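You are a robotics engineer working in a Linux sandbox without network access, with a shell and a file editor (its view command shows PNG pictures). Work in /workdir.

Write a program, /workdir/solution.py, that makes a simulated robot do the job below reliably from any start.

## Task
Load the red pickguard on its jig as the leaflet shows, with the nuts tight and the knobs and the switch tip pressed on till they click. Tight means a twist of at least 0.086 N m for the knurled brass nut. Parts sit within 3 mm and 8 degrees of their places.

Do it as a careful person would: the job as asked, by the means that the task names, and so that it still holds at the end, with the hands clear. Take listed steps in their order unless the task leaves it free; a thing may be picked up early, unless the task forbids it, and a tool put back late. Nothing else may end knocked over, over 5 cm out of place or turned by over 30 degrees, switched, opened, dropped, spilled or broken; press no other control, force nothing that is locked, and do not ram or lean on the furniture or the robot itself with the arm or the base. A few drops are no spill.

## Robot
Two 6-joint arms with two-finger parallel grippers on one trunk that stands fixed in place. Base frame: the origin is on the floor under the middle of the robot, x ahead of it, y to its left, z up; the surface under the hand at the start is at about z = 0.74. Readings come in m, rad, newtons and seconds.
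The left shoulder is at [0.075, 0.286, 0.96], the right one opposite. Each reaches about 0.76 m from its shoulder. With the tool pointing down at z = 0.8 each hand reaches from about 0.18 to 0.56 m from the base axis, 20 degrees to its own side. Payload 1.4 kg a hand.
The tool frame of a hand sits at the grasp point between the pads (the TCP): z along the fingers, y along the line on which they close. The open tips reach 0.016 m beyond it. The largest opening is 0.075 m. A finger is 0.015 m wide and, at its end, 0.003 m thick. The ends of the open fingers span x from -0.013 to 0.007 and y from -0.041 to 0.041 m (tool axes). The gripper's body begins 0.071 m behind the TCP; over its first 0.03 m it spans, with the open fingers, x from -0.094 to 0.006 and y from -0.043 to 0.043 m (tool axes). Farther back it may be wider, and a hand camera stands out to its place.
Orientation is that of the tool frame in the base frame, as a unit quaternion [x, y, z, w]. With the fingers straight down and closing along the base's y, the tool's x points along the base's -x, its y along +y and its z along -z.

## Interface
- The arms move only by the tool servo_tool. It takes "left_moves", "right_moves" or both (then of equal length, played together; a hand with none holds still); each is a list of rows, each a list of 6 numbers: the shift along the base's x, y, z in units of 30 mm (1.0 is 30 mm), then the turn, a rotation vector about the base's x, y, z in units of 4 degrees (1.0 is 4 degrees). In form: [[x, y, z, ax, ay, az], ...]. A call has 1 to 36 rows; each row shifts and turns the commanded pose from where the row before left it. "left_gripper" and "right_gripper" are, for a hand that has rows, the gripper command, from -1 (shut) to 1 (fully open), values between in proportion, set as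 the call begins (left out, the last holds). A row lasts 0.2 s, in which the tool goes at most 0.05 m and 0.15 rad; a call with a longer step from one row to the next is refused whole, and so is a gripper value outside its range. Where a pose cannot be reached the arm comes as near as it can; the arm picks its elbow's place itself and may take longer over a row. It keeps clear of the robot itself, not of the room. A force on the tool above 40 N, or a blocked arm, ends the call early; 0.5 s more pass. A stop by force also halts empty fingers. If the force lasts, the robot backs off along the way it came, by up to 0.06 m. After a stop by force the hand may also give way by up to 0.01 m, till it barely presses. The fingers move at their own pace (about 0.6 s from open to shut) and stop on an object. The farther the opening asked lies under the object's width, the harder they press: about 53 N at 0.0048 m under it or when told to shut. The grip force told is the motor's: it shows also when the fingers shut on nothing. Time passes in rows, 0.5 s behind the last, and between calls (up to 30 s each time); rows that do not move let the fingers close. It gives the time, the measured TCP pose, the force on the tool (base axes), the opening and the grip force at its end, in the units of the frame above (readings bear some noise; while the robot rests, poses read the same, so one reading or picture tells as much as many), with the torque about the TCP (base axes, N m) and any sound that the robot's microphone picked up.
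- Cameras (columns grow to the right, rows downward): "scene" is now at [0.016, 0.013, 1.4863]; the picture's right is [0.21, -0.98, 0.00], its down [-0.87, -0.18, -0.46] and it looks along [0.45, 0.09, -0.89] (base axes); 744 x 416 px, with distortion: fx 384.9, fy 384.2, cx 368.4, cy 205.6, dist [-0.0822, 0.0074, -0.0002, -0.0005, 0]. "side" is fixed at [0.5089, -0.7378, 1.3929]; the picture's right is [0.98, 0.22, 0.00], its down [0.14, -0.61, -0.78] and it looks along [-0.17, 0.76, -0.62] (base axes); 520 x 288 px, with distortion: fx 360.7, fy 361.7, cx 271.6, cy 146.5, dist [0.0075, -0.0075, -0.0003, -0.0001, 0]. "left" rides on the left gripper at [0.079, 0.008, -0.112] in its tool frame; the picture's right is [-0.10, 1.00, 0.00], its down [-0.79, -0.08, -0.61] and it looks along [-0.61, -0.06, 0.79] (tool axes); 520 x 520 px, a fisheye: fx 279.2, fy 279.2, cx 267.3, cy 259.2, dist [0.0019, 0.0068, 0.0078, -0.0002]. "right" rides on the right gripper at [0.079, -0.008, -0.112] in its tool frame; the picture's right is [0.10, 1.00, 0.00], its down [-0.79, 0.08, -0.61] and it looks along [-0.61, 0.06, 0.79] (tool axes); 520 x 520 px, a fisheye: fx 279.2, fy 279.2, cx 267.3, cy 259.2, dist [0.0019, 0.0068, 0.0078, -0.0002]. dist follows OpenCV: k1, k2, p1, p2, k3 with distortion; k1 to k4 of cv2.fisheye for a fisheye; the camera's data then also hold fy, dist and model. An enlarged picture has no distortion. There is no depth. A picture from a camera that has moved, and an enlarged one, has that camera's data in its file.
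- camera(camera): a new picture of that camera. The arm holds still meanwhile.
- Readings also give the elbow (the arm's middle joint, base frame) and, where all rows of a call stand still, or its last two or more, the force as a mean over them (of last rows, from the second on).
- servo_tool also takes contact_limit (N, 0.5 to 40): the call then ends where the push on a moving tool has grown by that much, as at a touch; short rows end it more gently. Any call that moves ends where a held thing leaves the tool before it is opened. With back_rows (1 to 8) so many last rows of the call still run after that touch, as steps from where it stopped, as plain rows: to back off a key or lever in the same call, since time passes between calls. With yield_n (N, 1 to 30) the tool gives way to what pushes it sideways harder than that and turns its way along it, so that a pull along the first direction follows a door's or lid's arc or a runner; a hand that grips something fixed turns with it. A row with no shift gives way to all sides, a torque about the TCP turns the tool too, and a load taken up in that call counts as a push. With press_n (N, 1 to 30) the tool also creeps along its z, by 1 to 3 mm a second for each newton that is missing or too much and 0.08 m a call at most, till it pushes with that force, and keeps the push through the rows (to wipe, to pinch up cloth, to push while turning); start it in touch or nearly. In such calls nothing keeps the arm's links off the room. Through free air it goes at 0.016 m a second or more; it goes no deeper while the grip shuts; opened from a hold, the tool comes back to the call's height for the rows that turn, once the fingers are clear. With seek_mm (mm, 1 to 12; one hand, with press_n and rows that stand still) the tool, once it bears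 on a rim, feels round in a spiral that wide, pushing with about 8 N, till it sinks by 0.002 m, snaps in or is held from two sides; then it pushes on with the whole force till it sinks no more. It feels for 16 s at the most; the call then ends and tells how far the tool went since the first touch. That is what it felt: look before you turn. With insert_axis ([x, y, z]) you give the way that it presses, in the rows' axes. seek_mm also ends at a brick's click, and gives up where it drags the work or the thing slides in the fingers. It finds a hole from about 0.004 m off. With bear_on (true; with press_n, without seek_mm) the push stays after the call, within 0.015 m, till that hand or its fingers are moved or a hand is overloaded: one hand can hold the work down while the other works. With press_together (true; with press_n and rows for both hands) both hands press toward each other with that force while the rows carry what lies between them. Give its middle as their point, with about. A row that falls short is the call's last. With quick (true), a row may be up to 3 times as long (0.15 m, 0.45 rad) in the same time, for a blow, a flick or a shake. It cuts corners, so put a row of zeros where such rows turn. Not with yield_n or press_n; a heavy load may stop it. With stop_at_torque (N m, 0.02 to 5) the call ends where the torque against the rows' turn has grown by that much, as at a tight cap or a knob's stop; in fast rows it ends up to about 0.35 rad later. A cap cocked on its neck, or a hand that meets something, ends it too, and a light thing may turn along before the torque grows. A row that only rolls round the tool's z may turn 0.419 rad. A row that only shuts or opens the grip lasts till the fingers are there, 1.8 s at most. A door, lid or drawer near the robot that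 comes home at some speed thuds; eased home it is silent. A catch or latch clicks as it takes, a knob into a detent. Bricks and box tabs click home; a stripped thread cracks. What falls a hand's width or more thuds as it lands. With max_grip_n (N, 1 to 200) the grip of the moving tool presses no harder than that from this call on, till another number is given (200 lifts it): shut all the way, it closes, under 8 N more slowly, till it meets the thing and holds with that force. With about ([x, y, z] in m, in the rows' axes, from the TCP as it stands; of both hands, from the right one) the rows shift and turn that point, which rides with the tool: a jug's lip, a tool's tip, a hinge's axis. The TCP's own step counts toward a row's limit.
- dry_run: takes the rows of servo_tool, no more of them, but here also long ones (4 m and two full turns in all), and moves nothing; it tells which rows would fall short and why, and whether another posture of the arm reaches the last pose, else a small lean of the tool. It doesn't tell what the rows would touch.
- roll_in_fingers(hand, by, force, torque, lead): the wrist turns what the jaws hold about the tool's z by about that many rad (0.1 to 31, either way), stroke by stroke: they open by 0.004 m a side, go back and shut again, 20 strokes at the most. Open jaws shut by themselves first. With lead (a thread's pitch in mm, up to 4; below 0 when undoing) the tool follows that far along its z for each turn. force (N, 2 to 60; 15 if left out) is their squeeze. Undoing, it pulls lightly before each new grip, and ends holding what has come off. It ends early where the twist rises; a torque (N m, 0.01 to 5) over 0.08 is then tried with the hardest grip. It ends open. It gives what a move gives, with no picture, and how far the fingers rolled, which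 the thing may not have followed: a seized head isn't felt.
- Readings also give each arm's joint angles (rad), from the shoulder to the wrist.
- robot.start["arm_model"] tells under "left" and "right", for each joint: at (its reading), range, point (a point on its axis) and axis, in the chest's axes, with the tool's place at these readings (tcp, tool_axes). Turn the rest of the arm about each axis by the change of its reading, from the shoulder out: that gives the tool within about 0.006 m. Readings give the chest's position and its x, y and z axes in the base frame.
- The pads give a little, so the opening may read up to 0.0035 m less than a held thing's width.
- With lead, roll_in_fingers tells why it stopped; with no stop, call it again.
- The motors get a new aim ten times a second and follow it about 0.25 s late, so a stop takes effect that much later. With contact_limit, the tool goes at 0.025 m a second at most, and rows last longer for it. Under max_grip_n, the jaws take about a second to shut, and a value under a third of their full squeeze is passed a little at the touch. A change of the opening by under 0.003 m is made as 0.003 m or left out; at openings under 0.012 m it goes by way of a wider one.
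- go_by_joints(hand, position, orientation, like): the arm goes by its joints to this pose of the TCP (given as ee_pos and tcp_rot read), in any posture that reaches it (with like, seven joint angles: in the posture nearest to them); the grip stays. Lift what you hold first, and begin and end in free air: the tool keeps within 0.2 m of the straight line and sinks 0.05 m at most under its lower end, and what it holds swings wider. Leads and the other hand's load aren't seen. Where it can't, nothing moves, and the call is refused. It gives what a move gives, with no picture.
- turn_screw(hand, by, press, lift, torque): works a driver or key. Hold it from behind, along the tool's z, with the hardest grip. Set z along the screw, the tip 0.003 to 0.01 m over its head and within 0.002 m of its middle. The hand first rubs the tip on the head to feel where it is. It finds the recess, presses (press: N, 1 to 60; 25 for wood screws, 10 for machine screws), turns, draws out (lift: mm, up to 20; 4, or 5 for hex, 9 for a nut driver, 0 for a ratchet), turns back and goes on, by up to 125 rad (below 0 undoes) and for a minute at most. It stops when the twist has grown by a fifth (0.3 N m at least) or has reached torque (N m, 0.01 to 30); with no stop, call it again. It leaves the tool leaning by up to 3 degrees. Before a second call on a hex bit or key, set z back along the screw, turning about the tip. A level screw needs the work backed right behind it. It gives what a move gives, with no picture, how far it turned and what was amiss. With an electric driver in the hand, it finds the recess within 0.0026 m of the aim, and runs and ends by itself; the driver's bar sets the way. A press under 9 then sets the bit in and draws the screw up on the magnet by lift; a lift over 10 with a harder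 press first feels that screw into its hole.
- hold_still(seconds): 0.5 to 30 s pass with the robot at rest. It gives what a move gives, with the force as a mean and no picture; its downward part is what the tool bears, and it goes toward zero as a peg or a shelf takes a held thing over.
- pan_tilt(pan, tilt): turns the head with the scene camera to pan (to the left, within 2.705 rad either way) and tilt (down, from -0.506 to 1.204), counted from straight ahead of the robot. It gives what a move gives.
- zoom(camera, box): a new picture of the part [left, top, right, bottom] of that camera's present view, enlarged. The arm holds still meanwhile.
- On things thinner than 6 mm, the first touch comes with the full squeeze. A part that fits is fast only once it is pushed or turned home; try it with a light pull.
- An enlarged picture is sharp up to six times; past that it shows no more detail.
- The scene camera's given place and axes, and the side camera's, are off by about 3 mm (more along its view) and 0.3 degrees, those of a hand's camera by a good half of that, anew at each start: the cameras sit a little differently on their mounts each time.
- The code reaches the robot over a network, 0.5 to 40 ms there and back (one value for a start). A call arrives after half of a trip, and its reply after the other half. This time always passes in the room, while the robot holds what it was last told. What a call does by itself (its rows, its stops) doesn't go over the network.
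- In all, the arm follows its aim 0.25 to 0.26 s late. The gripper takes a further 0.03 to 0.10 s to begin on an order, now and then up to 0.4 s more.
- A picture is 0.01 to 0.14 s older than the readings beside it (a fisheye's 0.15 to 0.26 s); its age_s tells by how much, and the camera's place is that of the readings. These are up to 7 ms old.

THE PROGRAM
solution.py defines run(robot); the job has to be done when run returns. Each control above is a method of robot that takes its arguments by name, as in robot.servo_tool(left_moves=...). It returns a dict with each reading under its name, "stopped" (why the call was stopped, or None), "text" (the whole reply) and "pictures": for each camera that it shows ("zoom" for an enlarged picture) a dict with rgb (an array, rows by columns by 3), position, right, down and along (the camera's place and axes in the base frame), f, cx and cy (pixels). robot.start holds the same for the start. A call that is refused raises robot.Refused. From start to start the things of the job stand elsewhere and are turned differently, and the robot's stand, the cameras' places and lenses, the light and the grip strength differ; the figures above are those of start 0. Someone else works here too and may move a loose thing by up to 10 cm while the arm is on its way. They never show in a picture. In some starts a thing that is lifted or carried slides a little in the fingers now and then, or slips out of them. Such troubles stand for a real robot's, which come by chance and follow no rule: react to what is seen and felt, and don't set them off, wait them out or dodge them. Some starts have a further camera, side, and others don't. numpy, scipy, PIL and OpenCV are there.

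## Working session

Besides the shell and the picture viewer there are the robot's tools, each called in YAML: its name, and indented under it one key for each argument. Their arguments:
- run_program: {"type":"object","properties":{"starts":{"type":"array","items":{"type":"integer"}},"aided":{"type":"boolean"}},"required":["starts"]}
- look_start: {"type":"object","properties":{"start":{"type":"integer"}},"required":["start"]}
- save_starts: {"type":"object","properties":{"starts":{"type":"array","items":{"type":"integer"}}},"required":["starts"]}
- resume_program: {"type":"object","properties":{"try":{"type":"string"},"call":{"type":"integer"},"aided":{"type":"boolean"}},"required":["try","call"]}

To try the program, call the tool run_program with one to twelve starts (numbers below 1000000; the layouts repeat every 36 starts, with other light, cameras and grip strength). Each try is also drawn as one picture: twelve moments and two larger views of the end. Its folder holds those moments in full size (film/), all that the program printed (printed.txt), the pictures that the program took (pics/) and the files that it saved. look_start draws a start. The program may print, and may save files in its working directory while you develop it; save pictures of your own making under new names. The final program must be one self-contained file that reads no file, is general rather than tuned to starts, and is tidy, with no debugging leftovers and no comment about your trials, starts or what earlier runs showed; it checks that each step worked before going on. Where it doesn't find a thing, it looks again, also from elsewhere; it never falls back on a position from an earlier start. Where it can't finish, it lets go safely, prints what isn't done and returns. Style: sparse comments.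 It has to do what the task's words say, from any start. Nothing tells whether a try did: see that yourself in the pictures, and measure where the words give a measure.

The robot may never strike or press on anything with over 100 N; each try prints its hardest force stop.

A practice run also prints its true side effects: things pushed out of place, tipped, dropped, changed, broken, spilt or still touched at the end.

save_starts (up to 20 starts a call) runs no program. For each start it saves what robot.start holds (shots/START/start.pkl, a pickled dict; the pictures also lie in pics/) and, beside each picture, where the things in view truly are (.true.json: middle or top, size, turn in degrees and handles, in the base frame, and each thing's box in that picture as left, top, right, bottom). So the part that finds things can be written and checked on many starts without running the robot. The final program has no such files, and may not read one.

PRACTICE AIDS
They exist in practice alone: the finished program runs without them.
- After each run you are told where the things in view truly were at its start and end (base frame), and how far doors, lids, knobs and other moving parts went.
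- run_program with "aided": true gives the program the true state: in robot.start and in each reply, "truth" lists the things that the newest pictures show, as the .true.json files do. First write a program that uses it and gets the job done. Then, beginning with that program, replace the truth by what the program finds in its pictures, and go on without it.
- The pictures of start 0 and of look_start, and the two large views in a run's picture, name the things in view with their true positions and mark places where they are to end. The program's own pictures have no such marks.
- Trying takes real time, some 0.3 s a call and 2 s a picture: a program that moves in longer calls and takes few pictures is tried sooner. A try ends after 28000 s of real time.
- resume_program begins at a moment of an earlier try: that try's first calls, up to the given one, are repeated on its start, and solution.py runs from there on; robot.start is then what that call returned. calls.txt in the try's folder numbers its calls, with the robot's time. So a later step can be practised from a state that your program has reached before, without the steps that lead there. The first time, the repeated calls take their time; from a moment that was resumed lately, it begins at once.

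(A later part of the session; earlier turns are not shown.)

```bash
cd /workdir/dev && cat p0_kin.py p1_cam.py p2_shape.py
```

```text
from collections import namedtuple
from copy import copy
from functools import cache

import numpy as np
import cv2
from scipy.optimize import least_squares
from scipy.spatial import ConvexHull
from scipy.spatial.transform import Rotation

PI = np.pi
SIDES = ("left", "right")
DOWN = np.diag([-1.0, 1.0, -1.0])


def rot(v):
    return Rotation.from_rotvec(np.array(v, float)).as_matrix()


def rotvec(R):
    return Rotation.from_matrix(R).as_rotvec()


def rot_z(a):
    c, s = np.cos(a), np.sin(a)
    return np.array([[c, -s, 0], [s, c, 0], [0, 0, 1.0]])


def rot_y(a):
    c, s = np.cos(a), np.sin(a)
    return np.array([[c, 0, s], [0, 1.0, 0], [-s, 0, c]])


def rot_x(a):
    c, s = np.cos(a), np.sin(a)
    return np.array([[1.0, 0, 0], [0, c, -s], [0, s, c]])


def pose(p=(0, 0, 0), R=None):
    T = np.eye(4)
    T[:3, 3] = p
    if R is not None:
        T[:3, :3] = R
    return T


def flat_pose(x, y, z, yaw):
    return pose((x, y, z), rot_z(yaw))


def inv(T):
    return pose(-T[:3, :3].T @ T[:3, 3], T[:3, :3].T)


def apply(T, pts):
    return np.asarray(pts) @ T[:3, :3].T + T[:3, 3]


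def shifted(T, d):
    return pose(T[:3, 3] + np.asarray(d), T[:3, :3])


def yaw_of(T):
    return np.arctan2(T[1, 0], T[0, 0])


def wrap(a, period=2 * PI):
    return (a + period / 2) % period - period / 2


def norm(v):
    return float(np.linalg.norm(v))


# Joint values used here: base yaw, shoulder, elbow, wrist pitch, wrist lean, wrist roll.
JOINT_LOW = np.array([-2.55, -1.535, 0.035, -1.535, -1.535, -2.059])
JOINT_HIGH = np.array([2.55, 2.059, 3.054, 1.535, 1.535, 2.059])
UPPER, FORE, FORE_BEND = 0.264, np.hypot(0.245, 0.06), np.arctan2(0.06, 0.245)
WRIST_DROP, WRIST_IN_TOOL = 0.074, np.array([-0.044, 0.0, -0.1663])
ARM_ROOT = {"left": np.array([0.06, 0.3, 0.96]), "right": np.array([0.06, -0.3, 0.96])}


def arm_points(side, q):
    """Shoulder, elbow, wrist pitch joint and wrist centre, and the tool's pose."""
    Z = rot_z(q[0])
    bend, pitch = q[1] + q[2] - PI / 2 - FORE_BEND, q[1] + q[2] + q[3] - PI
    shoulder = ARM_ROOT[side] + Z @ [0.02, 0, 0]
    elbow = shoulder + Z @ [UPPER * np.sin(q[1]), 0, UPPER * np.cos(q[1])]
    knuckle = elbow + Z @ [FORE * np.cos(bend), 0, -FORE * np.sin(bend)]
    wrist = knuckle + Z @ rot_y(pitch) @ [0, 0, -WRIST_DROP]
    R = Z @ rot_y(pitch) @ rot_x(q[4]) @ rot_z(q[5]) @ DOWN
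    return np.array([shoulder, elbow, knuckle, wrist]), pose(wrist - R @ WRIST_IN_TOOL, R)


def fk(side, q):
    return arm_points(side, q)[1]


def ik(side, T):
    """Joint values for one pose or a stack of poses; NaN where it is out of reach."""
    R = T[..., :3, :3]
    w = T[..., :3, 3] + R @ WRIST_IN_TOOL - ARM_ROOT[side]
    q1 = np.arctan2(w[..., 1], w[..., 0])
    c, s = np.cos(q1)[..., None], np.sin(q1)[..., None]
    M = R @ DOWN
    m0, m1, m2 = c * M[..., 0, :] + s * M[..., 1, :], c * M[..., 1, :] - s * M[..., 0, :], M[..., 2, :]
    pitch = np.arctan2(m0[..., 2], m2[..., 2])
    q5 = np.arcsin(np.clip(-m1[..., 2], -1, 1))
    q6 = np.arctan2(m1[..., 0], m1[..., 1])
    r = np.hypot(w[..., 0], w[..., 1]) - 0.02 + WRIST_DROP * np.sin(pitch)
    h = w[..., 2] + WRIST_DROP * np.cos(pitch)
    with np.errstate(invalid="ignore"):
        bend = np.arccos((r * r + h * h - UPPER ** 2 - FORE ** 2) / (2 * UPPER * FORE))
    q2 = np.arctan2(r, h) - np.arctan2(FORE * np.sin(bend), UPPER + FORE * np.cos(bend))
    q3 = bend + FORE_BEND
    return np.stack([q1, q2, q3, pitch + PI - q2 - q3, q5, q6], -1)


def joint_margin(q):
    """Distance to the nearest joint stop or to the stretched elbow; -1 where out of reach."""
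    m = np.minimum(q - JOINT_LOW, JOINT_HIGH - q).min(-1)
    return np.nan_to_num(np.minimum(m, 0.5 * (q[..., 2] - FORE_BEND - 0.2)), nan=-1.0)


def jacobian(side, q, point=(0, 0, 0)):
    """Motion of a point given in the tool's axes, and the tool's turn, for each joint."""
    (shoulder, elbow, knuckle, wrist), T = arm_points(side, q)
    Z = rot_z(q[0])
    axes = np.array([Z[:, 2], Z[:, 1], Z[:, 1], Z[:, 1], Z @ rot_y(q[1] + q[2] + q[3] - PI)[:, 0], -T[:3, 2]])
    origins = np.array([ARM_ROOT[side], shoulder, elbow, knuckle, wrist, wrist])
    return np.vstack([np.cross(axes, apply(T, point) - origins).T, axes.T])


def gravity_torque(side, q):
    (shoulder, elbow, knuckle, wrist), T = arm_points(side, q)
    centres = np.array([(shoulder + elbow) / 2, (elbow + knuckle) / 2, (knuckle + wrist) / 2, wrist,
                        apply(T, [-0.04, 0, -0.09])])
    weights = 9.81 * np.array([1.2, 1.0, 0.45, 0.4, 0.75])
    ahead = rot_z(q[0])[:, 0]
    pitching = [weights[k:] @ ((centres[k:] - joint) @ ahead) for k, joint in enumerate((shoulder, elbow, knuckle))]
    return np.r_[0, pitching, -weights[4] * jacobian(side, q, [-0.04, 0, -0.09])[2, 4:]]


class View:
    """A picture with its lens and the camera's pose (x right, y down, z along the view)."""

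    def __init__(self, data):
        self.rgb = np.ascontiguousarray(data["rgb"])
        self.h, self.w = self.rgb.shape[:2]
        axes = np.array([data["right"], data["down"], data["along"]], float).T
        self.T = pose(data["position"], Rotation.from_matrix(axes).as_matrix())
        self.f = np.array([data["f"], data.get("fy", data["f"])], float)
        self.c = np.array([data["cx"], data["cy"]], float)
        self.model = data.get("model")
        self.dist = np.array(data.get("dist", np.zeros(5)), float)
        self.tool = None

    def pixels(self, pts):
        """Pixels of points given in the camera's own axes."""
        k = self.dist
        if self.model == "fisheye":
            r = np.maximum(np.hypot(pts[..., 0], pts[..., 1]), 1e-9)
            t = np.arctan2(r, pts[..., 2])
            t2 = t * t
            xy = pts[..., :2] * (t * (1 + t2 * (k[0] + t2 * (k[1] + t2 * (k[2] + t2 * k[3])))) / r)[..., None]
        else:
            xy = pts[..., :2] / np.maximum(pts[..., 2:], 1e-3)
            if self.model:
                r2 = np.minimum((xy * xy).sum(-1, keepdims=True), 3.0)
                xy = xy * (1 + r2 * (k[0] + r2 * k[1]))
        return xy * self.f + self.c

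    def project(self, pts):
        return self.pixels(apply(inv(self.T), pts))

    def inside(self, uv, border=0):
        return ((uv[..., 0] >= border) & (uv[..., 0] <= self.w - 1 - border)
                & (uv[..., 1] >= border) & (uv[..., 1] <= self.h - 1 - border))

    def on_plane(self, uv, z):
        """Where the rays of these pixels of an enlarged picture meet a level plane."""
        xy = (np.asarray(uv, float) - self.c) / self.f
        rays = np.concatenate([xy, np.ones_like(xy[..., :1])], -1) @ self.T[:3, :3].T
        return self.T[:3, 3] + rays * ((z - self.T[2, 3]) / rays[..., 2:])

    def sample(self, uv, image=None):
        uv = np.asarray(uv, np.float32)
        grid = uv if uv.ndim == 3 else uv[None]
        out = cv2.remap(self.rgb if image is None else image, grid[..., 0], grid[..., 1],
                        cv2.INTER_LINEAR, borderMode=cv2.BORDER_REPLICATE)
        return out if uv.ndim == 3 else out[0]


def level_view(views, z, low, high, cell):
    """Pictures from one place joined into one that looks straight down on a part of the plane at z."""
    eye = views[0].T[:3, 3]
    rows, columns = np.ceil((np.array(high) - low) / cell).astype(int)
    flat = View(dict(rgb=np.zeros((rows, columns, 3), np.uint8), position=eye, right=[0, -1, 0], down=[-1, 0, 0],
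                     along=[0, 0, -1], f=(eye[2] - z) / cell, cx=(high[1] - eye[1]) / cell, cy=(high[0] - eye[0]) / cell))
    pts = flat.on_plane(np.stack(np.meshgrid(np.arange(columns), np.arange(rows)), -1), z).astype(np.float32)
    total, weights = np.zeros((rows, columns, 3), np.float32), np.zeros((rows, columns), np.float32)
    for view in views:
        uv = view.project(pts).astype(np.float32)
        weight = np.clip(np.minimum(uv, [view.w - 1, view.h - 1] - uv).min(-1), 0, 40).astype(np.float32) ** 2
        total += view.sample(uv) * weight[..., None]
        weights += weight
    flat.rgb, flat.covered = (total / np.maximum(weights, 1e-6)[..., None] + 0.5).astype(np.uint8), weights > 0
    flat.cell = cell
    return flat


MM = 0.001


def ring(r, n=24, centre=(0, 0), start=0.0):
    a = start + np.arange(n) * 2 * PI / n
    return np.c_[centre[0] + r * np.cos(a), centre[1] + r * np.sin(a)]


def rectangle(x0, x1, y0, y1):
    return np.array([[x0, y0], [x1, y0], [x1, y1], [x0, y1]], float)


def box(length, width):
    return rectangle(-length / 2, length / 2, -width / 2, width / 2)


def stadium(length, width, n=10):
    a = np.linspace(-PI / 2, PI / 2, n + 1)
    end = np.c_[(length - width) / 2 + width / 2 * np.cos(a), width / 2 * np.sin(a)]
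    return np.vstack([end, -end])


def tapered(half_length, half_width, straight, end):
    half = np.array([[straight, -half_width], [half_length, -end], [half_length, end], [straight, half_width]])
    return np.vstack([half, -half])


def placed(outline, x, y, degrees=0.0):
    return outline @ rot_z(np.radians(degrees))[:2, :2].T + [x, y]


def raised(outline, z):
    return np.c_[outline, np.full(len(outline), z)]


def loft(*levels):
    return np.array([raised(outline, z) for outline, z in levels])


def prism(outline, z0, z1):
    return loft((outline, z0), (outline, z1))


def lathe(*profile, n=28):
    return loft(*[(ring(r, n), z) for r, z in profile])


def unit(v):
    return v / np.linalg.norm(v, axis=-1, keepdims=True)


def line_samples(a, b, step, polarity, face1, face2, crease):
    """Rows of position, direction, polarity, the two faces' normals and a flag for sharp edges."""
    n = max(1, int(norm(b - a) / step + 0.437))
    margin = 0.06 if n > 1 else 0.0
    return [np.r_[(a + (b - a) * s) * MM, unit(b - a), polarity, face1, face2, crease]
            for s in margin + (1 - 2 * margin) * (np.arange(n) + 0.5) / n]


def mark(outline, z, polarity=0, step=2.0, closed=True, face=(0, 0, 1)):
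    """Edges of an anticlockwise outline on a level face; polarity +1 if it is brighter inside, -1 if darker."""
    pts = raised(outline, z)
    pairs = zip(pts, np.roll(pts, -1, 0) if closed else pts[1:])
    return np.array([row for a, b in pairs for row in line_samples(a, b, step, polarity * face[2], face, face, 1)])


def side_normals(body):
    return unit(np.cross(np.roll(body, -1, 1)[:-1] - body[:-1], body[1:] - body[:-1]))


def body_edges(body, step, creases):
    n = body.shape[1]
    faces = np.vstack([np.tile([0, 0, -1.0], (1, n, 1)), side_normals(body), np.tile([0, 0, 1.0], (1, n, 1))])
    rows = []
    for level, pts in enumerate(body):
        for i in range(n):
            pairs = [(pts[(i + 1) % n], faces[level, i], faces[level + 1, i])]
            if level + 1 < len(body):
                pairs.append((body[level + 1, i], faces[level + 1, i - 1], faces[level + 1, i]))
            for end, one, two in pairs:
                rows += line_samples(pts[i], end, step, 0, one, two, creases and one @ two < 0.6)
    return np.array(rows)


class Solid:
    """A convex body as the planes round it, from its corners in mm."""

    def __init__(self, corners):
        self.corners = np.reshape(corners, (-1, 3)) * MM
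        planes = np.unique(ConvexHull(self.corners).equations.round(7), axis=0)
        self.normals, self.offsets = planes[:, :3], -planes[:, 3]

    def distance(self, pts):
        return (pts @ self.normals.T - self.offsets).max(-1)

    def hides(self, eye, pts, grow=-0.00005):
        depth = self.offsets + grow - pts @ self.normals.T
        speed = (eye - pts) @ self.normals.T
        speed[np.abs(speed) < 1e-12] = 1e-12
        t = depth / speed
        return np.where(speed < 0, t, 0).max(1, initial=0) < np.where(speed > 0, t, 1).min(1, initial=1)


class Shape:
    """A thing's convex bodies with the edges that a camera can see on it; bulk only takes up room."""

    def __init__(self, bodies, marks=(), bulk=(), step=2.0, creases=True):
        self.solids = [Solid(body) for body in list(bodies) + list(bulk)]
        self.marks = list(marks)
        self.edges = np.vstack([body_edges(body, step, creases) for body in bodies] + self.marks)
        self.measure()

    def measure(self):
        self.corners = np.vstack([solid.corners for solid in self.solids])
        self.centre = (self.corners.min(0) + self.corners.max(0)) / 2
        self.radius = np.linalg.norm(self.corners - self.centre, axis=1).max()

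    def moved(self, T):
        shape = copy(self)
        shape.solids = [Solid(apply(T, solid.corners) / MM) for solid in self.solids]
        shape.edges = self.edges.copy()
        for k in (0, 3, 7, 10):
            shape.edges[:, k:k + 3] = self.edges[:, k:k + 3] @ T[:3, :3].T + (k == 0) * T[:3, 3]
        shape.measure()
        return shape

    def hides(self, eye, pts, grow=-0.00005):
        hidden = np.zeros(len(pts), bool)
        near = np.linalg.norm(np.cross(unit(pts - eye), self.centre - eye), axis=1) < self.radius + 0.002
        if near.any():
            hidden[near] = np.any([solid.hides(eye, pts[near], grow) for solid in self.solids], 0)
        return hidden

    def shown(self, eye):
        """Which edge samples can be seen from this point in the shape's own axes."""
        e = self.edges
        one, two = (((eye - e[:, :3]) * e[:, k:k + 3]).sum(1) > 0 for k in (7, 10))
        keep = np.flatnonzero((one != two) | (one & (e[:, 13] > 0)))
        return keep[~self.hides(eye, e[keep, :3])]
```

```bash
cd /workdir/dev && cat p3_fit.py p4_things.py p5_find.py p5_g_detect.py
```

```text
def tones(view, blur):
    """Smoothed brightness and two colour differences, on a scale where equal ratios count alike."""
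    cache = view.__dict__.setdefault("tones", {})
    if blur not in cache:
        image = np.log(cv2.GaussianBlur(view.rgb.astype(np.float32), (0, 0), blur) + 25)
        mix = np.array([[0.33, 0.42, 0.25], [0.8, 0, -0.8], [0.5, -1.0, 0.5]], np.float32)
        cache[blur] = cv2.transform(image, mix)
    return cache[blur]


def image_edges(view, C, samples):
    """Pixels and inward image normals of edge samples whose frame lies at C in the camera's."""
    uv = view.pixels(apply(C, samples[:, :3]))
    along = view.pixels(apply(C, samples[:, :3] + 1e-4 * samples[:, 3:6])) - uv
    along /= np.maximum(np.linalg.norm(along, axis=1, keepdims=True), 1e-9)
    return uv, np.c_[along[:, 1], -along[:, 0]]


def contrast(gradient, polarity):
    plain = np.sqrt((gradient ** 2).sum(-1))
    return np.where(polarity == 0, plain, np.maximum(gradient[..., 0] * polarity, 0))


def find_edges(view, uv, normal, polarity, reach):
    """How far along each normal the best edge lies, and its strength from 0 to 1."""
    step = max(1.0, reach / 10)
    blur = 0.7 if step < 1.3 else 1.5 if step < 2.6 else 3.0
    offsets = np.arange(-np.ceil(reach / step) - 2, np.ceil(reach / step) + 3) * step
    line = uv[:, None] + normal[:, None] * offsets[:, None]
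    side = normal[:, None, ::-1] * [1.2, -1.2] * step
    profile = sum(view.sample(line + k * side, tones(view, blur)) for k in (-1, 0, 1)) / 3
    response = contrast(profile[:, 2:] - profile[:, :-2], polarity[:, None])
    left, middle, right = response[:, :-2], response[:, 1:-1], response[:, 2:]
    strength = middle / (middle + 0.08)
    merit = strength * np.exp(-0.7 * (offsets[2:-2] / reach) ** 2) * ((middle >= left) & (middle > right))
    rows, best = np.arange(len(uv)), merit.argmax(1)
    a, b, c = left[rows, best], middle[rows, best], right[rows, best]
    fraction = np.clip(0.5 * (a - c) / np.minimum(a - 2 * b + c, -1e-6), -0.5, 0.5)
    return offsets[2:-2][best] + fraction * step, strength[rows, best] * (merit[rows, best] > 0)


def nudge(x):
    return pose(x[:3], rot(x[3:]))


def difference(A, B):
    """The small motion, in A's axes, that leads from A to B."""
    D = inv(A) @ B
    return np.r_[D[:3, 3], rotvec(D[:3, :3])]


Fit = namedtuple("Fit", "pose support count info")


def fit_pose(views, edges, start, prior, sigma, reaches=(10, 6, 4, 2.5, 2.5), scatter=3.0):
    """Moves a pose till its edges lie on those in the pictures, held near prior by sigma.

    edges(view, pose) gives the samples that can be seen; sigma is in the prior's axes."""
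    T = start
    stiffness = np.diag(1 / np.array(sigma, float) ** 2) if np.ndim(sigma) == 1 else sigma
    support, count, info = 0.0, 0, np.zeros((6, 6))
    for reach in reaches:
        found = []
        for view in views:
            samples = edges(view, T)
            uv, normal = image_edges(view, inv(view.T) @ T, samples)
            keep = view.inside(uv, 3)
            if keep.sum() > 3:
                samples, uv, normal = samples[keep], uv[keep], normal[keep]
                offset, strength = find_edges(view, uv, normal, samples[:, 6], reach)
                C = inv(view.T) @ T
                slopes = [((view.pixels(apply(C @ nudge(d), samples[:, :3])) - uv) * normal).sum(1) / 1e-5
                          for d in np.eye(6) * 1e-5]
                found.append(np.column_stack([offset, strength] + slopes))
        if not found:
            break
        found = np.vstack(found)
        offset, strength, J = found[:, 0], found[:, 1], found[:, 2:]
        pull, x = difference(T, prior), np.zeros(6)
        for width in reach * np.array([1.0, 0.6, 0.4, 0.3, 0.25, 0.25]):
            weight = strength ** 2 / (1 + ((offset - J @ x) / width) ** 2) ** 2 / (scatter * reach * 0.15) ** 2
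            info = (J * weight[:, None]).T @ J
            x = np.linalg.solve(info + stiffness, J.T @ (weight * offset) + stiffness @ pull)
        T = T @ nudge(x)
        fair = np.maximum(1.0, 0.00025 * np.linalg.norm(J[:, :3], axis=1))
        support, count = float(np.mean(strength * np.exp(-0.5 * ((offset - J @ x) / fair) ** 2))), len(found)
    return Fit(T, support, count, info)


def edge_maps(view, cell):
    """Coarse maps of edge strength for 16 directions: unsigned ones, then signed ones."""
    cache = view.__dict__.setdefault("maps", {})
    if cell not in cache:
        small = cv2.resize(tones(view, 0.7), None, fx=1 / cell, fy=1 / cell, interpolation=cv2.INTER_AREA)
        gx, gy = (cv2.Sobel(small, cv2.CV_32F, *d, scale=0.25) for d in ((1, 0), (0, 1)))
        along = [gx * np.cos(a) + gy * np.sin(a) for a in np.arange(16) * PI / 8]
        plain = [np.sqrt((g ** 2).sum(-1)) for g in along[:8]]
        maps = [plain[i] - 0.7 * plain[(i + 4) % 8] for i in range(8)] * 2
        maps += [g[..., 0] - 0.7 * np.abs(along[(i + 4) % 16][..., 0]) for i, g in enumerate(along)]
        maps = np.maximum(np.array(maps, np.float32), 0)
        cache[cell] = maps / (maps + 0.1)
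    return cache[cell]


def shift_scores(view, T, samples, cell, span):
    """How well the edges match when their image is shifted by up to span cells."""
    uv, normal = image_edges(view, inv(view.T) @ T, samples)
    maps = edge_maps(view, cell)
    layer = np.round(np.arctan2(normal[:, 1], normal[:, 0]) * 8 / PI + 8 * (samples[:, 6] < 0)).astype(int) % 16
    layer += 16 * (samples[:, 6] != 0)
    total, size = np.zeros((2 * span + 1,) * 2, np.float32), 2 * span + 1
    for k, (u, v) in zip(layer, np.round((uv + 0.5) / cell - 0.5).astype(int) - span):
        u0, v0 = max(u, 0), max(v, 0)
        patch = maps[k, v0:max(v + size, 0), u0:max(u + size, 0)]
        total[v0 - v:v0 - v + patch.shape[0], u0 - u:u0 - u + patch.shape[1]] += patch
    return total / max(len(samples), 1)


TABLE, JIG_TOP = 0.74, 0.77
POLES = (np.arange(6) - 2.5) * 10.4
COIL_SPOTS = [(82, 34, 90), (22, 34, 90), (-38, 34, 80)]
POT_SPOTS = [(-38, -39, -90), (-83, -49, -90), (-118, -75, -90)]
SWITCH_SPOT = (14, -58, 40)
PEGS = [(116, 78), (120, -46), (-30, -84), (-70, 88)]
GUARD_FACE = np.array([
    [136.8, 87.7], [80.5, 99.3], [-85.7, 99.3], [-85.7, 75.8], [-64, 75.8], [-64, -7.2], [-108.8, -7.2],
    [-138.2, -38.6], [-138.2, -100.5], [24.5, -100.5], [74.6, -62.4], [136.8, -62.4], [136.8, -30.2],
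    [119.4, 4.8], [107.1, 4.8], [107.1, 63.9], [136.8, 63.9]])


def jig_shape():
    marks = [mark(box(296, 220), 0, 1, 6.0), mark(rectangle(-127, -113, 11.3, 86.6), 0, 0, 5.0)]
    marks += [mark(placed(tapered(42.5, 11, 27.1, 4.3), *spot), 0, -1, 3.0) for spot in COIL_SPOTS]
    for spot in POT_SPOTS:
        marks += [mark(placed(ring(12.9, 12)[2:11], *spot), 0, -1, 3.0, closed=False),
                  mark(placed(rectangle(10, 19, -9.5, 9.5), *spot), 0, -1, 3.0, closed=False)]
    marks += [mark(placed(box(40.9, 13), *SWITCH_SPOT), 0, -1, 3.0)] + [mark(ring(7, 16, peg), 5) for peg in PEGS]
    return Shape([], marks, bulk=[prism(box(296, 220), -30, 0)] + [prism(ring(7, 12, peg), 0, 5) for peg in PEGS])


def guard_shape():
    marks = [mark(GUARD_FACE, 2.3, -1, 4.0), mark(placed(box(30, 4.4), *SWITCH_SPOT), 2.3)]
    marks += [mark(placed(stadium(71.8, 19.6, 6), *spot), 2.3, 0, 3.0) for spot in COIL_SPOTS]
    marks += [mark(ring(5.1, 12, spot[:2]), 2.3) for spot in POT_SPOTS]
    pieces = [[0, 1, 2, 3, 16], [4, 5, 14, 15], [5, 6, 7, 8, 9, 10], [5, 10, 11, 12, 13]]
    return Shape([], marks, bulk=[prism(GUARD_FACE[piece], 0, 2.3) for piece in pieces])


def leaflet_shape():
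    face = np.array([[0, -211, 0], [153, -211, 261], [153, 211, 261], [0, 211, 0]], float)
    normal = unit(np.array([-261, 0, 153.0]))
    rim = [row for a, b in zip(face, np.roll(face, -1, 0)) for row in line_samples(a, b, 8.0, 1, normal, normal, 1)]
    depths = (0, 4, 10, 18, 28, 40, 60, 90, 120, 153)
    slices = [[[x, y, z] for x in pair for y in (-211, 211) for z in (-1, x * 261 / 153)] for pair in zip(depths, depths[1:])]
    return Shape([], [np.array(rim)], bulk=slices + [prism(rectangle(153, 200, -211, 211), 0, 261)])


def lying(kind, tilt, period, grips):
    R = rot(np.radians(tilt))
    corners = kind.shape.corners @ R.T
    rest = pose(-np.r_[(corners.min(0) + corners.max(0))[:2] / 2, corners[:, 2].min()], R)
    return Kind("lying " + kind.name, kind.shape.moved(rest), period, kind.colour, grips, kind, rest)


# A grip: directions of closing in degrees, width, height of the fingertips, and places along the part, in mm.
Grip = namedtuple("Grip", "directions width tips places cost", defaults=(((0, 0),), 0.0))
# A kind's colour is in tones against the jig's wood. A part that lies is a kind of its own, made from the upright one.
Kind = namedtuple("Kind", "name shape period colour grips upright rest", defaults=(None, (), None, None))
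ROUND, ACROSS, LENGTHWISE = tuple(range(0, 360, 15)), (90, 270), (0, 180)
ALONG = ((0, 0), (-10, 0), (10, 0))

JIG = Kind("jig", jig_shape(), 2 * PI)
LEAFLET = Kind("leaflet", leaflet_shape(), 2 * PI)
STAND = Kind("stand", Shape([prism(box(196, 118), -22, -0.5)], step=50), 2 * PI)
BAR = Kind("bar", Shape([prism(box(152, 28), 0, 14)], creases=False, step=4.0), PI)
SLAB = Shape([prism(rectangle(-200, 163, -435, 435), 798, 863)], step=500)
GUARD = Kind("pickguard", guard_shape(), 2 * PI, None, [Grip(ACROSS, 25.5, -3, ((-76.5, 87.5),))])
COIL = Kind("coil", Shape(
    [prism(tapered(42, 10.5, 27, 4.2), 0, 2.5), prism(stadium(64.8, 13.2), 2.5, 16.6), prism(stadium(65.3, 13.6), 16.6, 18)],
    [mark(ring(2.65, 10, (x, 0)), 18.7, 1) for x in POLES], creases=False),
    PI, (-1.1, -0.16, 0.07), [Grip(ACROSS, 14, 10, ALONG), Grip(LENGTHWISE, 65.6, 10, cost=0.3)])
COVER = Kind("cover", Shape(
    [loft((stadium(70.7, 18.6), 0), (stadium(70.7, 18.6), 17), (stadium(68.7, 16.6), 18.05))],
    [mark(ring(2.57, 10, (x, 0)), 18.05, -1) for x in POLES]),
    PI, (-0.02, -0.16, 0.02), [Grip(ACROSS, 18.4, 8, ALONG), Grip(LENGTHWISE, 70.4, 8, cost=0.7)])
POT = Kind("pot", Shape(
    [lathe((11.8, 0), (11.8, 10.6)), lathe((11.7, 10.6), (11.7, 13.5)), prism(rectangle(6, 18.4, -9.4, 9.4), 8.3, 10.6),
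     lathe((4.7, 13.5), (4.7, 21.6), n=16), lathe((2.9, 21.6), (2.9, 34.9), (2.2, 36), n=12)]),
    2 * PI, (-0.5, -0.14, 0.06), [Grip(ROUND, 9.5, 15)])
SWITCH = Kind("switch", Shape(
    [prism(box(39.7, 11.9), 4, 19.5), prism(box(39.7, 11.9), 19.5, 28.9), prism(box(49.9, 12), 28.9, 29.7),
     prism(box(6.7, 2), 29.7, 36.8), lathe((1.4, 36.8), (1.4, 45.1), (0.5, 45.7), n=10)], bulk=[prism(box(38, 10), 0, 4)]),
    PI, (-0.5, -0.29, 0.01), [Grip(ACROSS, 12, 24, ALONG), Grip(LENGTHWISE, 50, 25, cost=0.5)])
NUT = Kind("nut", Shape([lathe((7.5, 0), (7.5, 4.4), (7.0, 5))], [mark(ring(4.9, 16), 5), mark(ring(7.0, 28), 5)]),
           0, (-0.58, -0.17, 0.03), [Grip(ROUND, 15, 0.6)])
KNOB = Kind("knob", Shape([lathe((9.5, 0), (9.5, 15.5), (8.25, 17.3), (4, 18.7))],
                          [mark(ring(9.5, 28), 15.5), mark(ring(8.25, 28), 17.3)]),
            0, (-0.23, -0.36, 0.05), [Grip(ROUND, 19, 4)])
TIP = Kind("switch tip", Shape([lathe((5.5, 0), (5.5, 11.9), (4.8, 13.5), (2.5, 14.7), n=20)],
                               [mark(ring(2.4, 10), 0, face=(0, 0, -1))], step=1.5),
           0, (0.06, -0.16, 0.02), [Grip(ROUND, 11, 3)])
LYING_TIP = lying(TIP, (0, 90, 0), 2 * PI, [Grip(ACROSS, 11, 1, ((0, 0), (2, 0), (4, 0), (6, 0)))])
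PARTS = (COIL, COVER, SWITCH, POT, KNOB, NUT, LYING_TIP, TIP)
TOPS = {"jig": 0.0, "pickguard": 0.0023, "bar": 0.014}


def part_name(kind):
    return (kind.upright or kind).name


class Thing:
    def __init__(self, kind, T):
        self.name = part_name(kind)
        self.become(kind, T)

    def become(self, kind, T):
        self.kind, self.shape, self.pose = kind, kind.shape, T

    def centre(self):
        return apply(self.pose, self.shape.centre)


FINGER_SIDE = np.array([[7, 16], [-3, 16], [-55, -36], [-94, -48], [-94, -71], [7, -71]], float)


def finger_thickness(x, z):
    return np.interp(16 - z, [0, 25, 60, 87], [3, 8, 27, 27])


def finger_solid():
    inner = [[x, 0, z] for x, z in FINGER_SIDE[[0, 1, 2, 5]]] + [[-55, 0, -71]]
    return Solid(inner + [[7, 3, 16], [-3, 3, 16], [7, 30, -45], [-55, 22, -45], [7, 30, -71]])


FINGER = finger_solid()
PALM = Solid(prism(rectangle(-96, 8, -65, 65), -220, -64))


def hand_hides(eye, pts, opening):
    """Which points, in the tool's axes, lie behind the fingers or the palm."""
    hidden = PALM.hides(eye, pts, 0.002)
    for flip in ([1, 1, 1], [1, -1, 1]):
        shift = [0, opening / 2, 0]
        hidden |= FINGER.hides(eye * flip - shift, pts * flip - shift, 0.0012)
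    return hidden


def hand_points():
    """Points on the hand in mm, and for each how far it moves with the opening."""
    rim = np.vstack([np.linspace(a, b, n, endpoint=False) for a, b, n in zip(
        FINGER_SIDE, np.roll(FINGER_SIDE, -1, 0), (3, 9, 4, 2, 4, 1))] + [[[7, z] for z in (-45, -30, -15, -5, 3, 9, 13)]])
    fingers = [[x, s * y, z, s / 2] for x, z in rim for s in (1, -1) for y in (0, finger_thickness(x, z))]
    body = [[x, y, z, 0] for x in (-94, -60, -27, 6) for y in (-43, -15, 15, 43) for z in (-71, -101)]
    body += [[x, y, z, 0] for z, r in ((-125, 32), (-165, 42), (-205, 45)) for x, y in ring(r, 8, (-44, 0))]
    body += [[x, y, z, 0] for x in (64, 94) for y in (-22, 0, 22) for z in (-103, -133)] + [[35, 0, -115, 0]]
    return np.array(fingers + body, float)


HAND = hand_points()


def visible_edges(view, thing, T, others):
    """The thing's edge samples at pose T that neither the other things nor the hand hide."""
    eye = view.T[:3, 3]
    edges = thing.shape.edges[thing.shape.shown(apply(inv(T), eye))]
    edges = edges[view.inside(view.project(apply(T, edges[:, :3])), -30)]
    pts = apply(T, edges[:, :3])
    hidden = np.zeros(len(pts), bool)
    for other in others:
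        if other is not thing:
            back = inv(other.pose)
            hidden |= other.shape.hides(apply(back, eye), apply(back, pts), -0.0003 if other.kind is JIG else -0.00005)
    if view.tool is not None:
        back = inv(view.tool)
        hidden |= hand_hides(apply(back, eye), apply(back, pts), view.width)
    return edges[~hidden]


def carried(edges, T):
    return np.c_[apply(T, edges[:, :3]), edges[:, 3:6] @ T[:3, :3].T, edges[:, 6]]


def best_shift(view, poses, edges, reach, cell=3):
    """The best match of one of these poses, slid along its level by up to reach; with its score."""
    best = (-1.0, None)
    for T in poses:
        samples = edges(view, T)
        if len(samples) < 8:
            continue
        middle = apply(T, samples[:, :3].mean(0))
        span = int(reach * view.f[0] / norm(middle - view.T[:3, 3]) / cell) + 1
        scores = cv2.GaussianBlur(shift_scores(view, T, samples[::1 + len(samples) // 250], cell, span), (0, 0), 0.7)
        row, column = np.unravel_index(scores.argmax(), scores.shape)
        if scores[row, column] > best[0]:
            there = view.on_plane(view.project(middle) + cell * np.array([column - span, row - span]), middle[2])
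            best = (float(scores[row, column]), shifted(T, there - middle))
    return best


def turned(T, angle, about):
    return pose(about, rot_z(angle)) @ pose(-np.asarray(about)) @ T


def world_prior(T, shift, turn):
    """Stiffness in a pose's own axes for errors of these sizes along and about the base's."""
    R = np.kron(np.eye(2), T[:3, :3])
    return R.T @ np.diag(1 / np.r_[shift, turn] ** 2) @ R


def fit_thing(view, thing, others, sigma, reaches, start=None):
    start = thing.pose if start is None else start
    return fit_pose([view], lambda view, T: visible_edges(view, thing, T, others), start, start, sigma, reaches)


def silhouette(view, shape, T, corner=(0, 0), size=None):
    mask = np.zeros(size or (view.h, view.w), np.uint8)
    for solid in shape.solids:
        uv = np.clip(view.project(apply(T, solid.corners)) - corner, -2e4, 2e4)
        cv2.fillConvexPoly(mask, cv2.convexHull(np.round(uv * 8).astype(np.int32)), 1, shift=3)
    return mask


def widened(mask, cells):
    return cv2.dilate(mask, cv2.getStructuringElement(cv2.MORPH_ELLIPSE, (2 * cells + 1,) * 2))


def running_median(image, reach, axis):
    pad = [(reach * (k == axis),) * 2 for k in range(3)]
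    window = np.sort(np.lib.stride_tricks.sliding_window_view(np.pad(image, pad, constant_values=np.nan), 2 * reach + 1, axis))
    return np.nan_to_num(np.take_along_axis(window, np.isfinite(window).sum(-1, keepdims=True) // 2, -1)[..., 0], nan=9.0)


def standing_out(flat, bare):
    """From 0 to 1, how unlike the bench a pixel is, whose colour runs in stripes along or across it."""
    image = tones(flat, 0.7)
    bench, gaps = np.where(bare[..., None] > 0, image, np.nan), []
    for axis, sparse in enumerate((bench[::6], bench[:, ::6])):
        usual = cv2.resize(running_median(sparse, 15, axis), (flat.w, flat.h), interpolation=cv2.INTER_NEAREST)
        gaps.append(np.linalg.norm((image - usual) * np.float32([1, 1.5, 2]), axis=-1))
    return np.clip((np.minimum(*gaps) - 0.08) / 0.2, 0, 1) * bare


def window(image, centre, half):
    return cv2.getRectSubPix(image, (2 * half + 1,) * 2, tuple(map(float, centre)))


def match_kind(flat, odd, kind, level, uv, span):
    """The best pose for this kind near a pixel of the level picture, by its edges and by the patch that it covers."""
    best, point = (1.1, None), flat.on_plane(uv, level + kind.shape.centre[2])
    half = int(1.5 * kind.shape.radius / flat.cell) + 6
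    patch, tries = window(odd, uv, half + span), []
    for yaw in np.arange(0, kind.period or 0.01, min(0.003 / kind.shape.radius, 0.3)):
        T = flat_pose(*(point - rot_z(yaw) @ kind.shape.centre)[:2], level, yaw)
        inside = silhouette(flat, kind.shape, T, uv - half, (2 * half + 1,) * 2)
        round_it = widened(inside, 5) - widened(inside, 1)
        template = (inside / max(inside.sum(), 1) - round_it / max(round_it.sum(), 1)).astype(np.float32)
        tries.append((T, cv2.matchTemplate(patch, template, cv2.TM_CCORR)))
    enough = max(0.1, max(scores.max() for _, scores in tries) - 0.25)
    for T, scores in tries:
        if scores.max() > enough:
            samples = kind.shape.edges[kind.shape.shown(apply(inv(T), flat.T[:3, 3]))]
            scores += 2 * cv2.GaussianBlur(shift_scores(flat, T, samples[::1 + len(samples) // 120], 1, span), (0, 0), 0.6)
            row, column = np.unravel_index(scores.argmax(), scores.shape)
            if scores[row, column] > best[0]:
                there = flat.on_plane(uv + [column - span, row - span], point[2])
                best = (float(scores[row, column]), shifted(T, there - point))
    return best


def wood_tone(view, jig):
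    uv = view.project(apply(jig.pose, np.mgrid[-0.14:0.14:0.005, -0.1:0.1:0.005, 0:1].reshape(3, -1).T))
    return np.median(view.sample(uv[view.inside(uv)], tones(view, 0.7)), 0)


def colour_misfit(view, thing, wood):
    inner = cv2.erode(silhouette(view, thing.shape, thing.pose), np.ones((3, 3), np.uint8)) > 0
    if not inner.any():
        return np.inf
    spread = [0.2, 0.045 if thing.name == TIP.name else 0.12, 0.07]
    return float((((tones(view, 0.7)[inner].mean(0) - wood - thing.kind.colour) / spread) ** 2).sum())


def in_view(flat, view, things, level, support):
    """The pixels of a level picture that show the bench, or the top of a support, with nothing known in front."""
    hidden = silhouette(flat, SLAB, np.eye(4))
    for thing in things:
        if support is None or (thing is not support and apply(thing.pose, thing.shape.corners)[:, 2].max() > level):
            hidden |= silhouette(flat, thing.shape, thing.pose)
    if view.tool is not None:
        pts = flat.on_plane(np.stack(np.meshgrid(np.arange(0, flat.w, 4), np.arange(0, flat.h, 4)), -1), level)
        back = inv(view.tool)
        hand = hand_hides(apply(back, view.T[:3, 3]), apply(back, pts.reshape(-1, 3)), view.width).reshape(pts.shape[:2])
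        hidden |= widened(cv2.resize(hand.astype(np.uint8), (flat.w, flat.h)), 4)
    for outline in support.shape.marks[1:] if support else ():
        cv2.fillConvexPoly(hidden, cv2.convexHull(flat.project(apply(support.pose, outline[:, :3])).round().astype(np.int32)), 1)
    bare = (1 - widened(hidden, 2)) * flat.covered
    return bare if support is None else bare * silhouette(flat, support.shape, support.pose)


def find_parts(views, low, high, wanted, things, wood, support=None):
    """Looks in pictures from one place for the parts whose names are wanted, on the bench or on top of a support."""
    level = TABLE if support is None else support.pose[2, 3] + TOPS[support.name]
    flat = level_view(views, level, np.subtract(low, 0.03), np.add(high, 0.03), 0.001)
    odd = standing_out(flat, in_view(flat, views[0], things, level, support)).astype(np.float32)
    found = []

    @cache
    def rate(name, x, y, w, h, area):
        kind, uv = next(kind for kind in PARTS if kind.name == name), np.array([x + w // 2, y + h // 2])
        point = flat.on_plane(uv, level)
        if area < 0.5 * (kind.shape.radius / flat.cell) ** 2 or (point[:2] < low).any() or (point[:2] > high).any():
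            return 0.0, None
        score, T = match_kind(flat, odd, kind, level, uv, int(np.clip(max(w, h) / 2 - 500 * kind.shape.radius, 8, 60)))
        if T is None:
            return 0.0, None
        thing = Thing(kind, T)
        view = max(views, key=lambda view: np.minimum(view.project(point), [view.w, view.h] - view.project(point)).min())
        fit = fit_thing(view, thing, things, world_prior(T, [0.002, 0.002, 0.0001], [0.001, 0.001, 0.08]), (4, 3, 2.5))
        thing.pose = fit.pose
        return score + 2 * fit.support - 0.25 * max(0.0, colour_misfit(flat, thing, wood) - 2), thing

    def lacking(kind):
        return wanted.count(part_name(kind)) > sum(thing.name == part_name(kind) for thing in found)

    def best_match(kind):
        solid = cv2.morphologyEx((odd > 0.5).astype(np.uint8), cv2.MORPH_OPEN, np.ones((3, 3), np.uint8))
        patches = [tuple(patch) for patch in cv2.connectedComponentsWithStats(widened(solid, 2))[2][1:]]
        for patch in sorted(patches, key=lambda patch: -rate(kind.name, *patch)[0]):
            merit, thing = rate(kind.name, *patch)
            rivals = (rate(rival.name, *patch) for rival in PARTS if lacking(rival) and part_name(rival) != part_name(kind) and merit < 3.5)
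            if merit > 2.3 and not any(other > merit and norm(rival.centre() - thing.centre()) < 0.012 for other, rival in rivals):
                thing.merit = merit
                return thing

    for kind in PARTS * 2:
        while lacking(kind) and (thing := best_match(kind)):
            found.append(thing)
            odd *= 1 - widened(silhouette(flat, thing.shape, thing.pose), 3)
    return found
```

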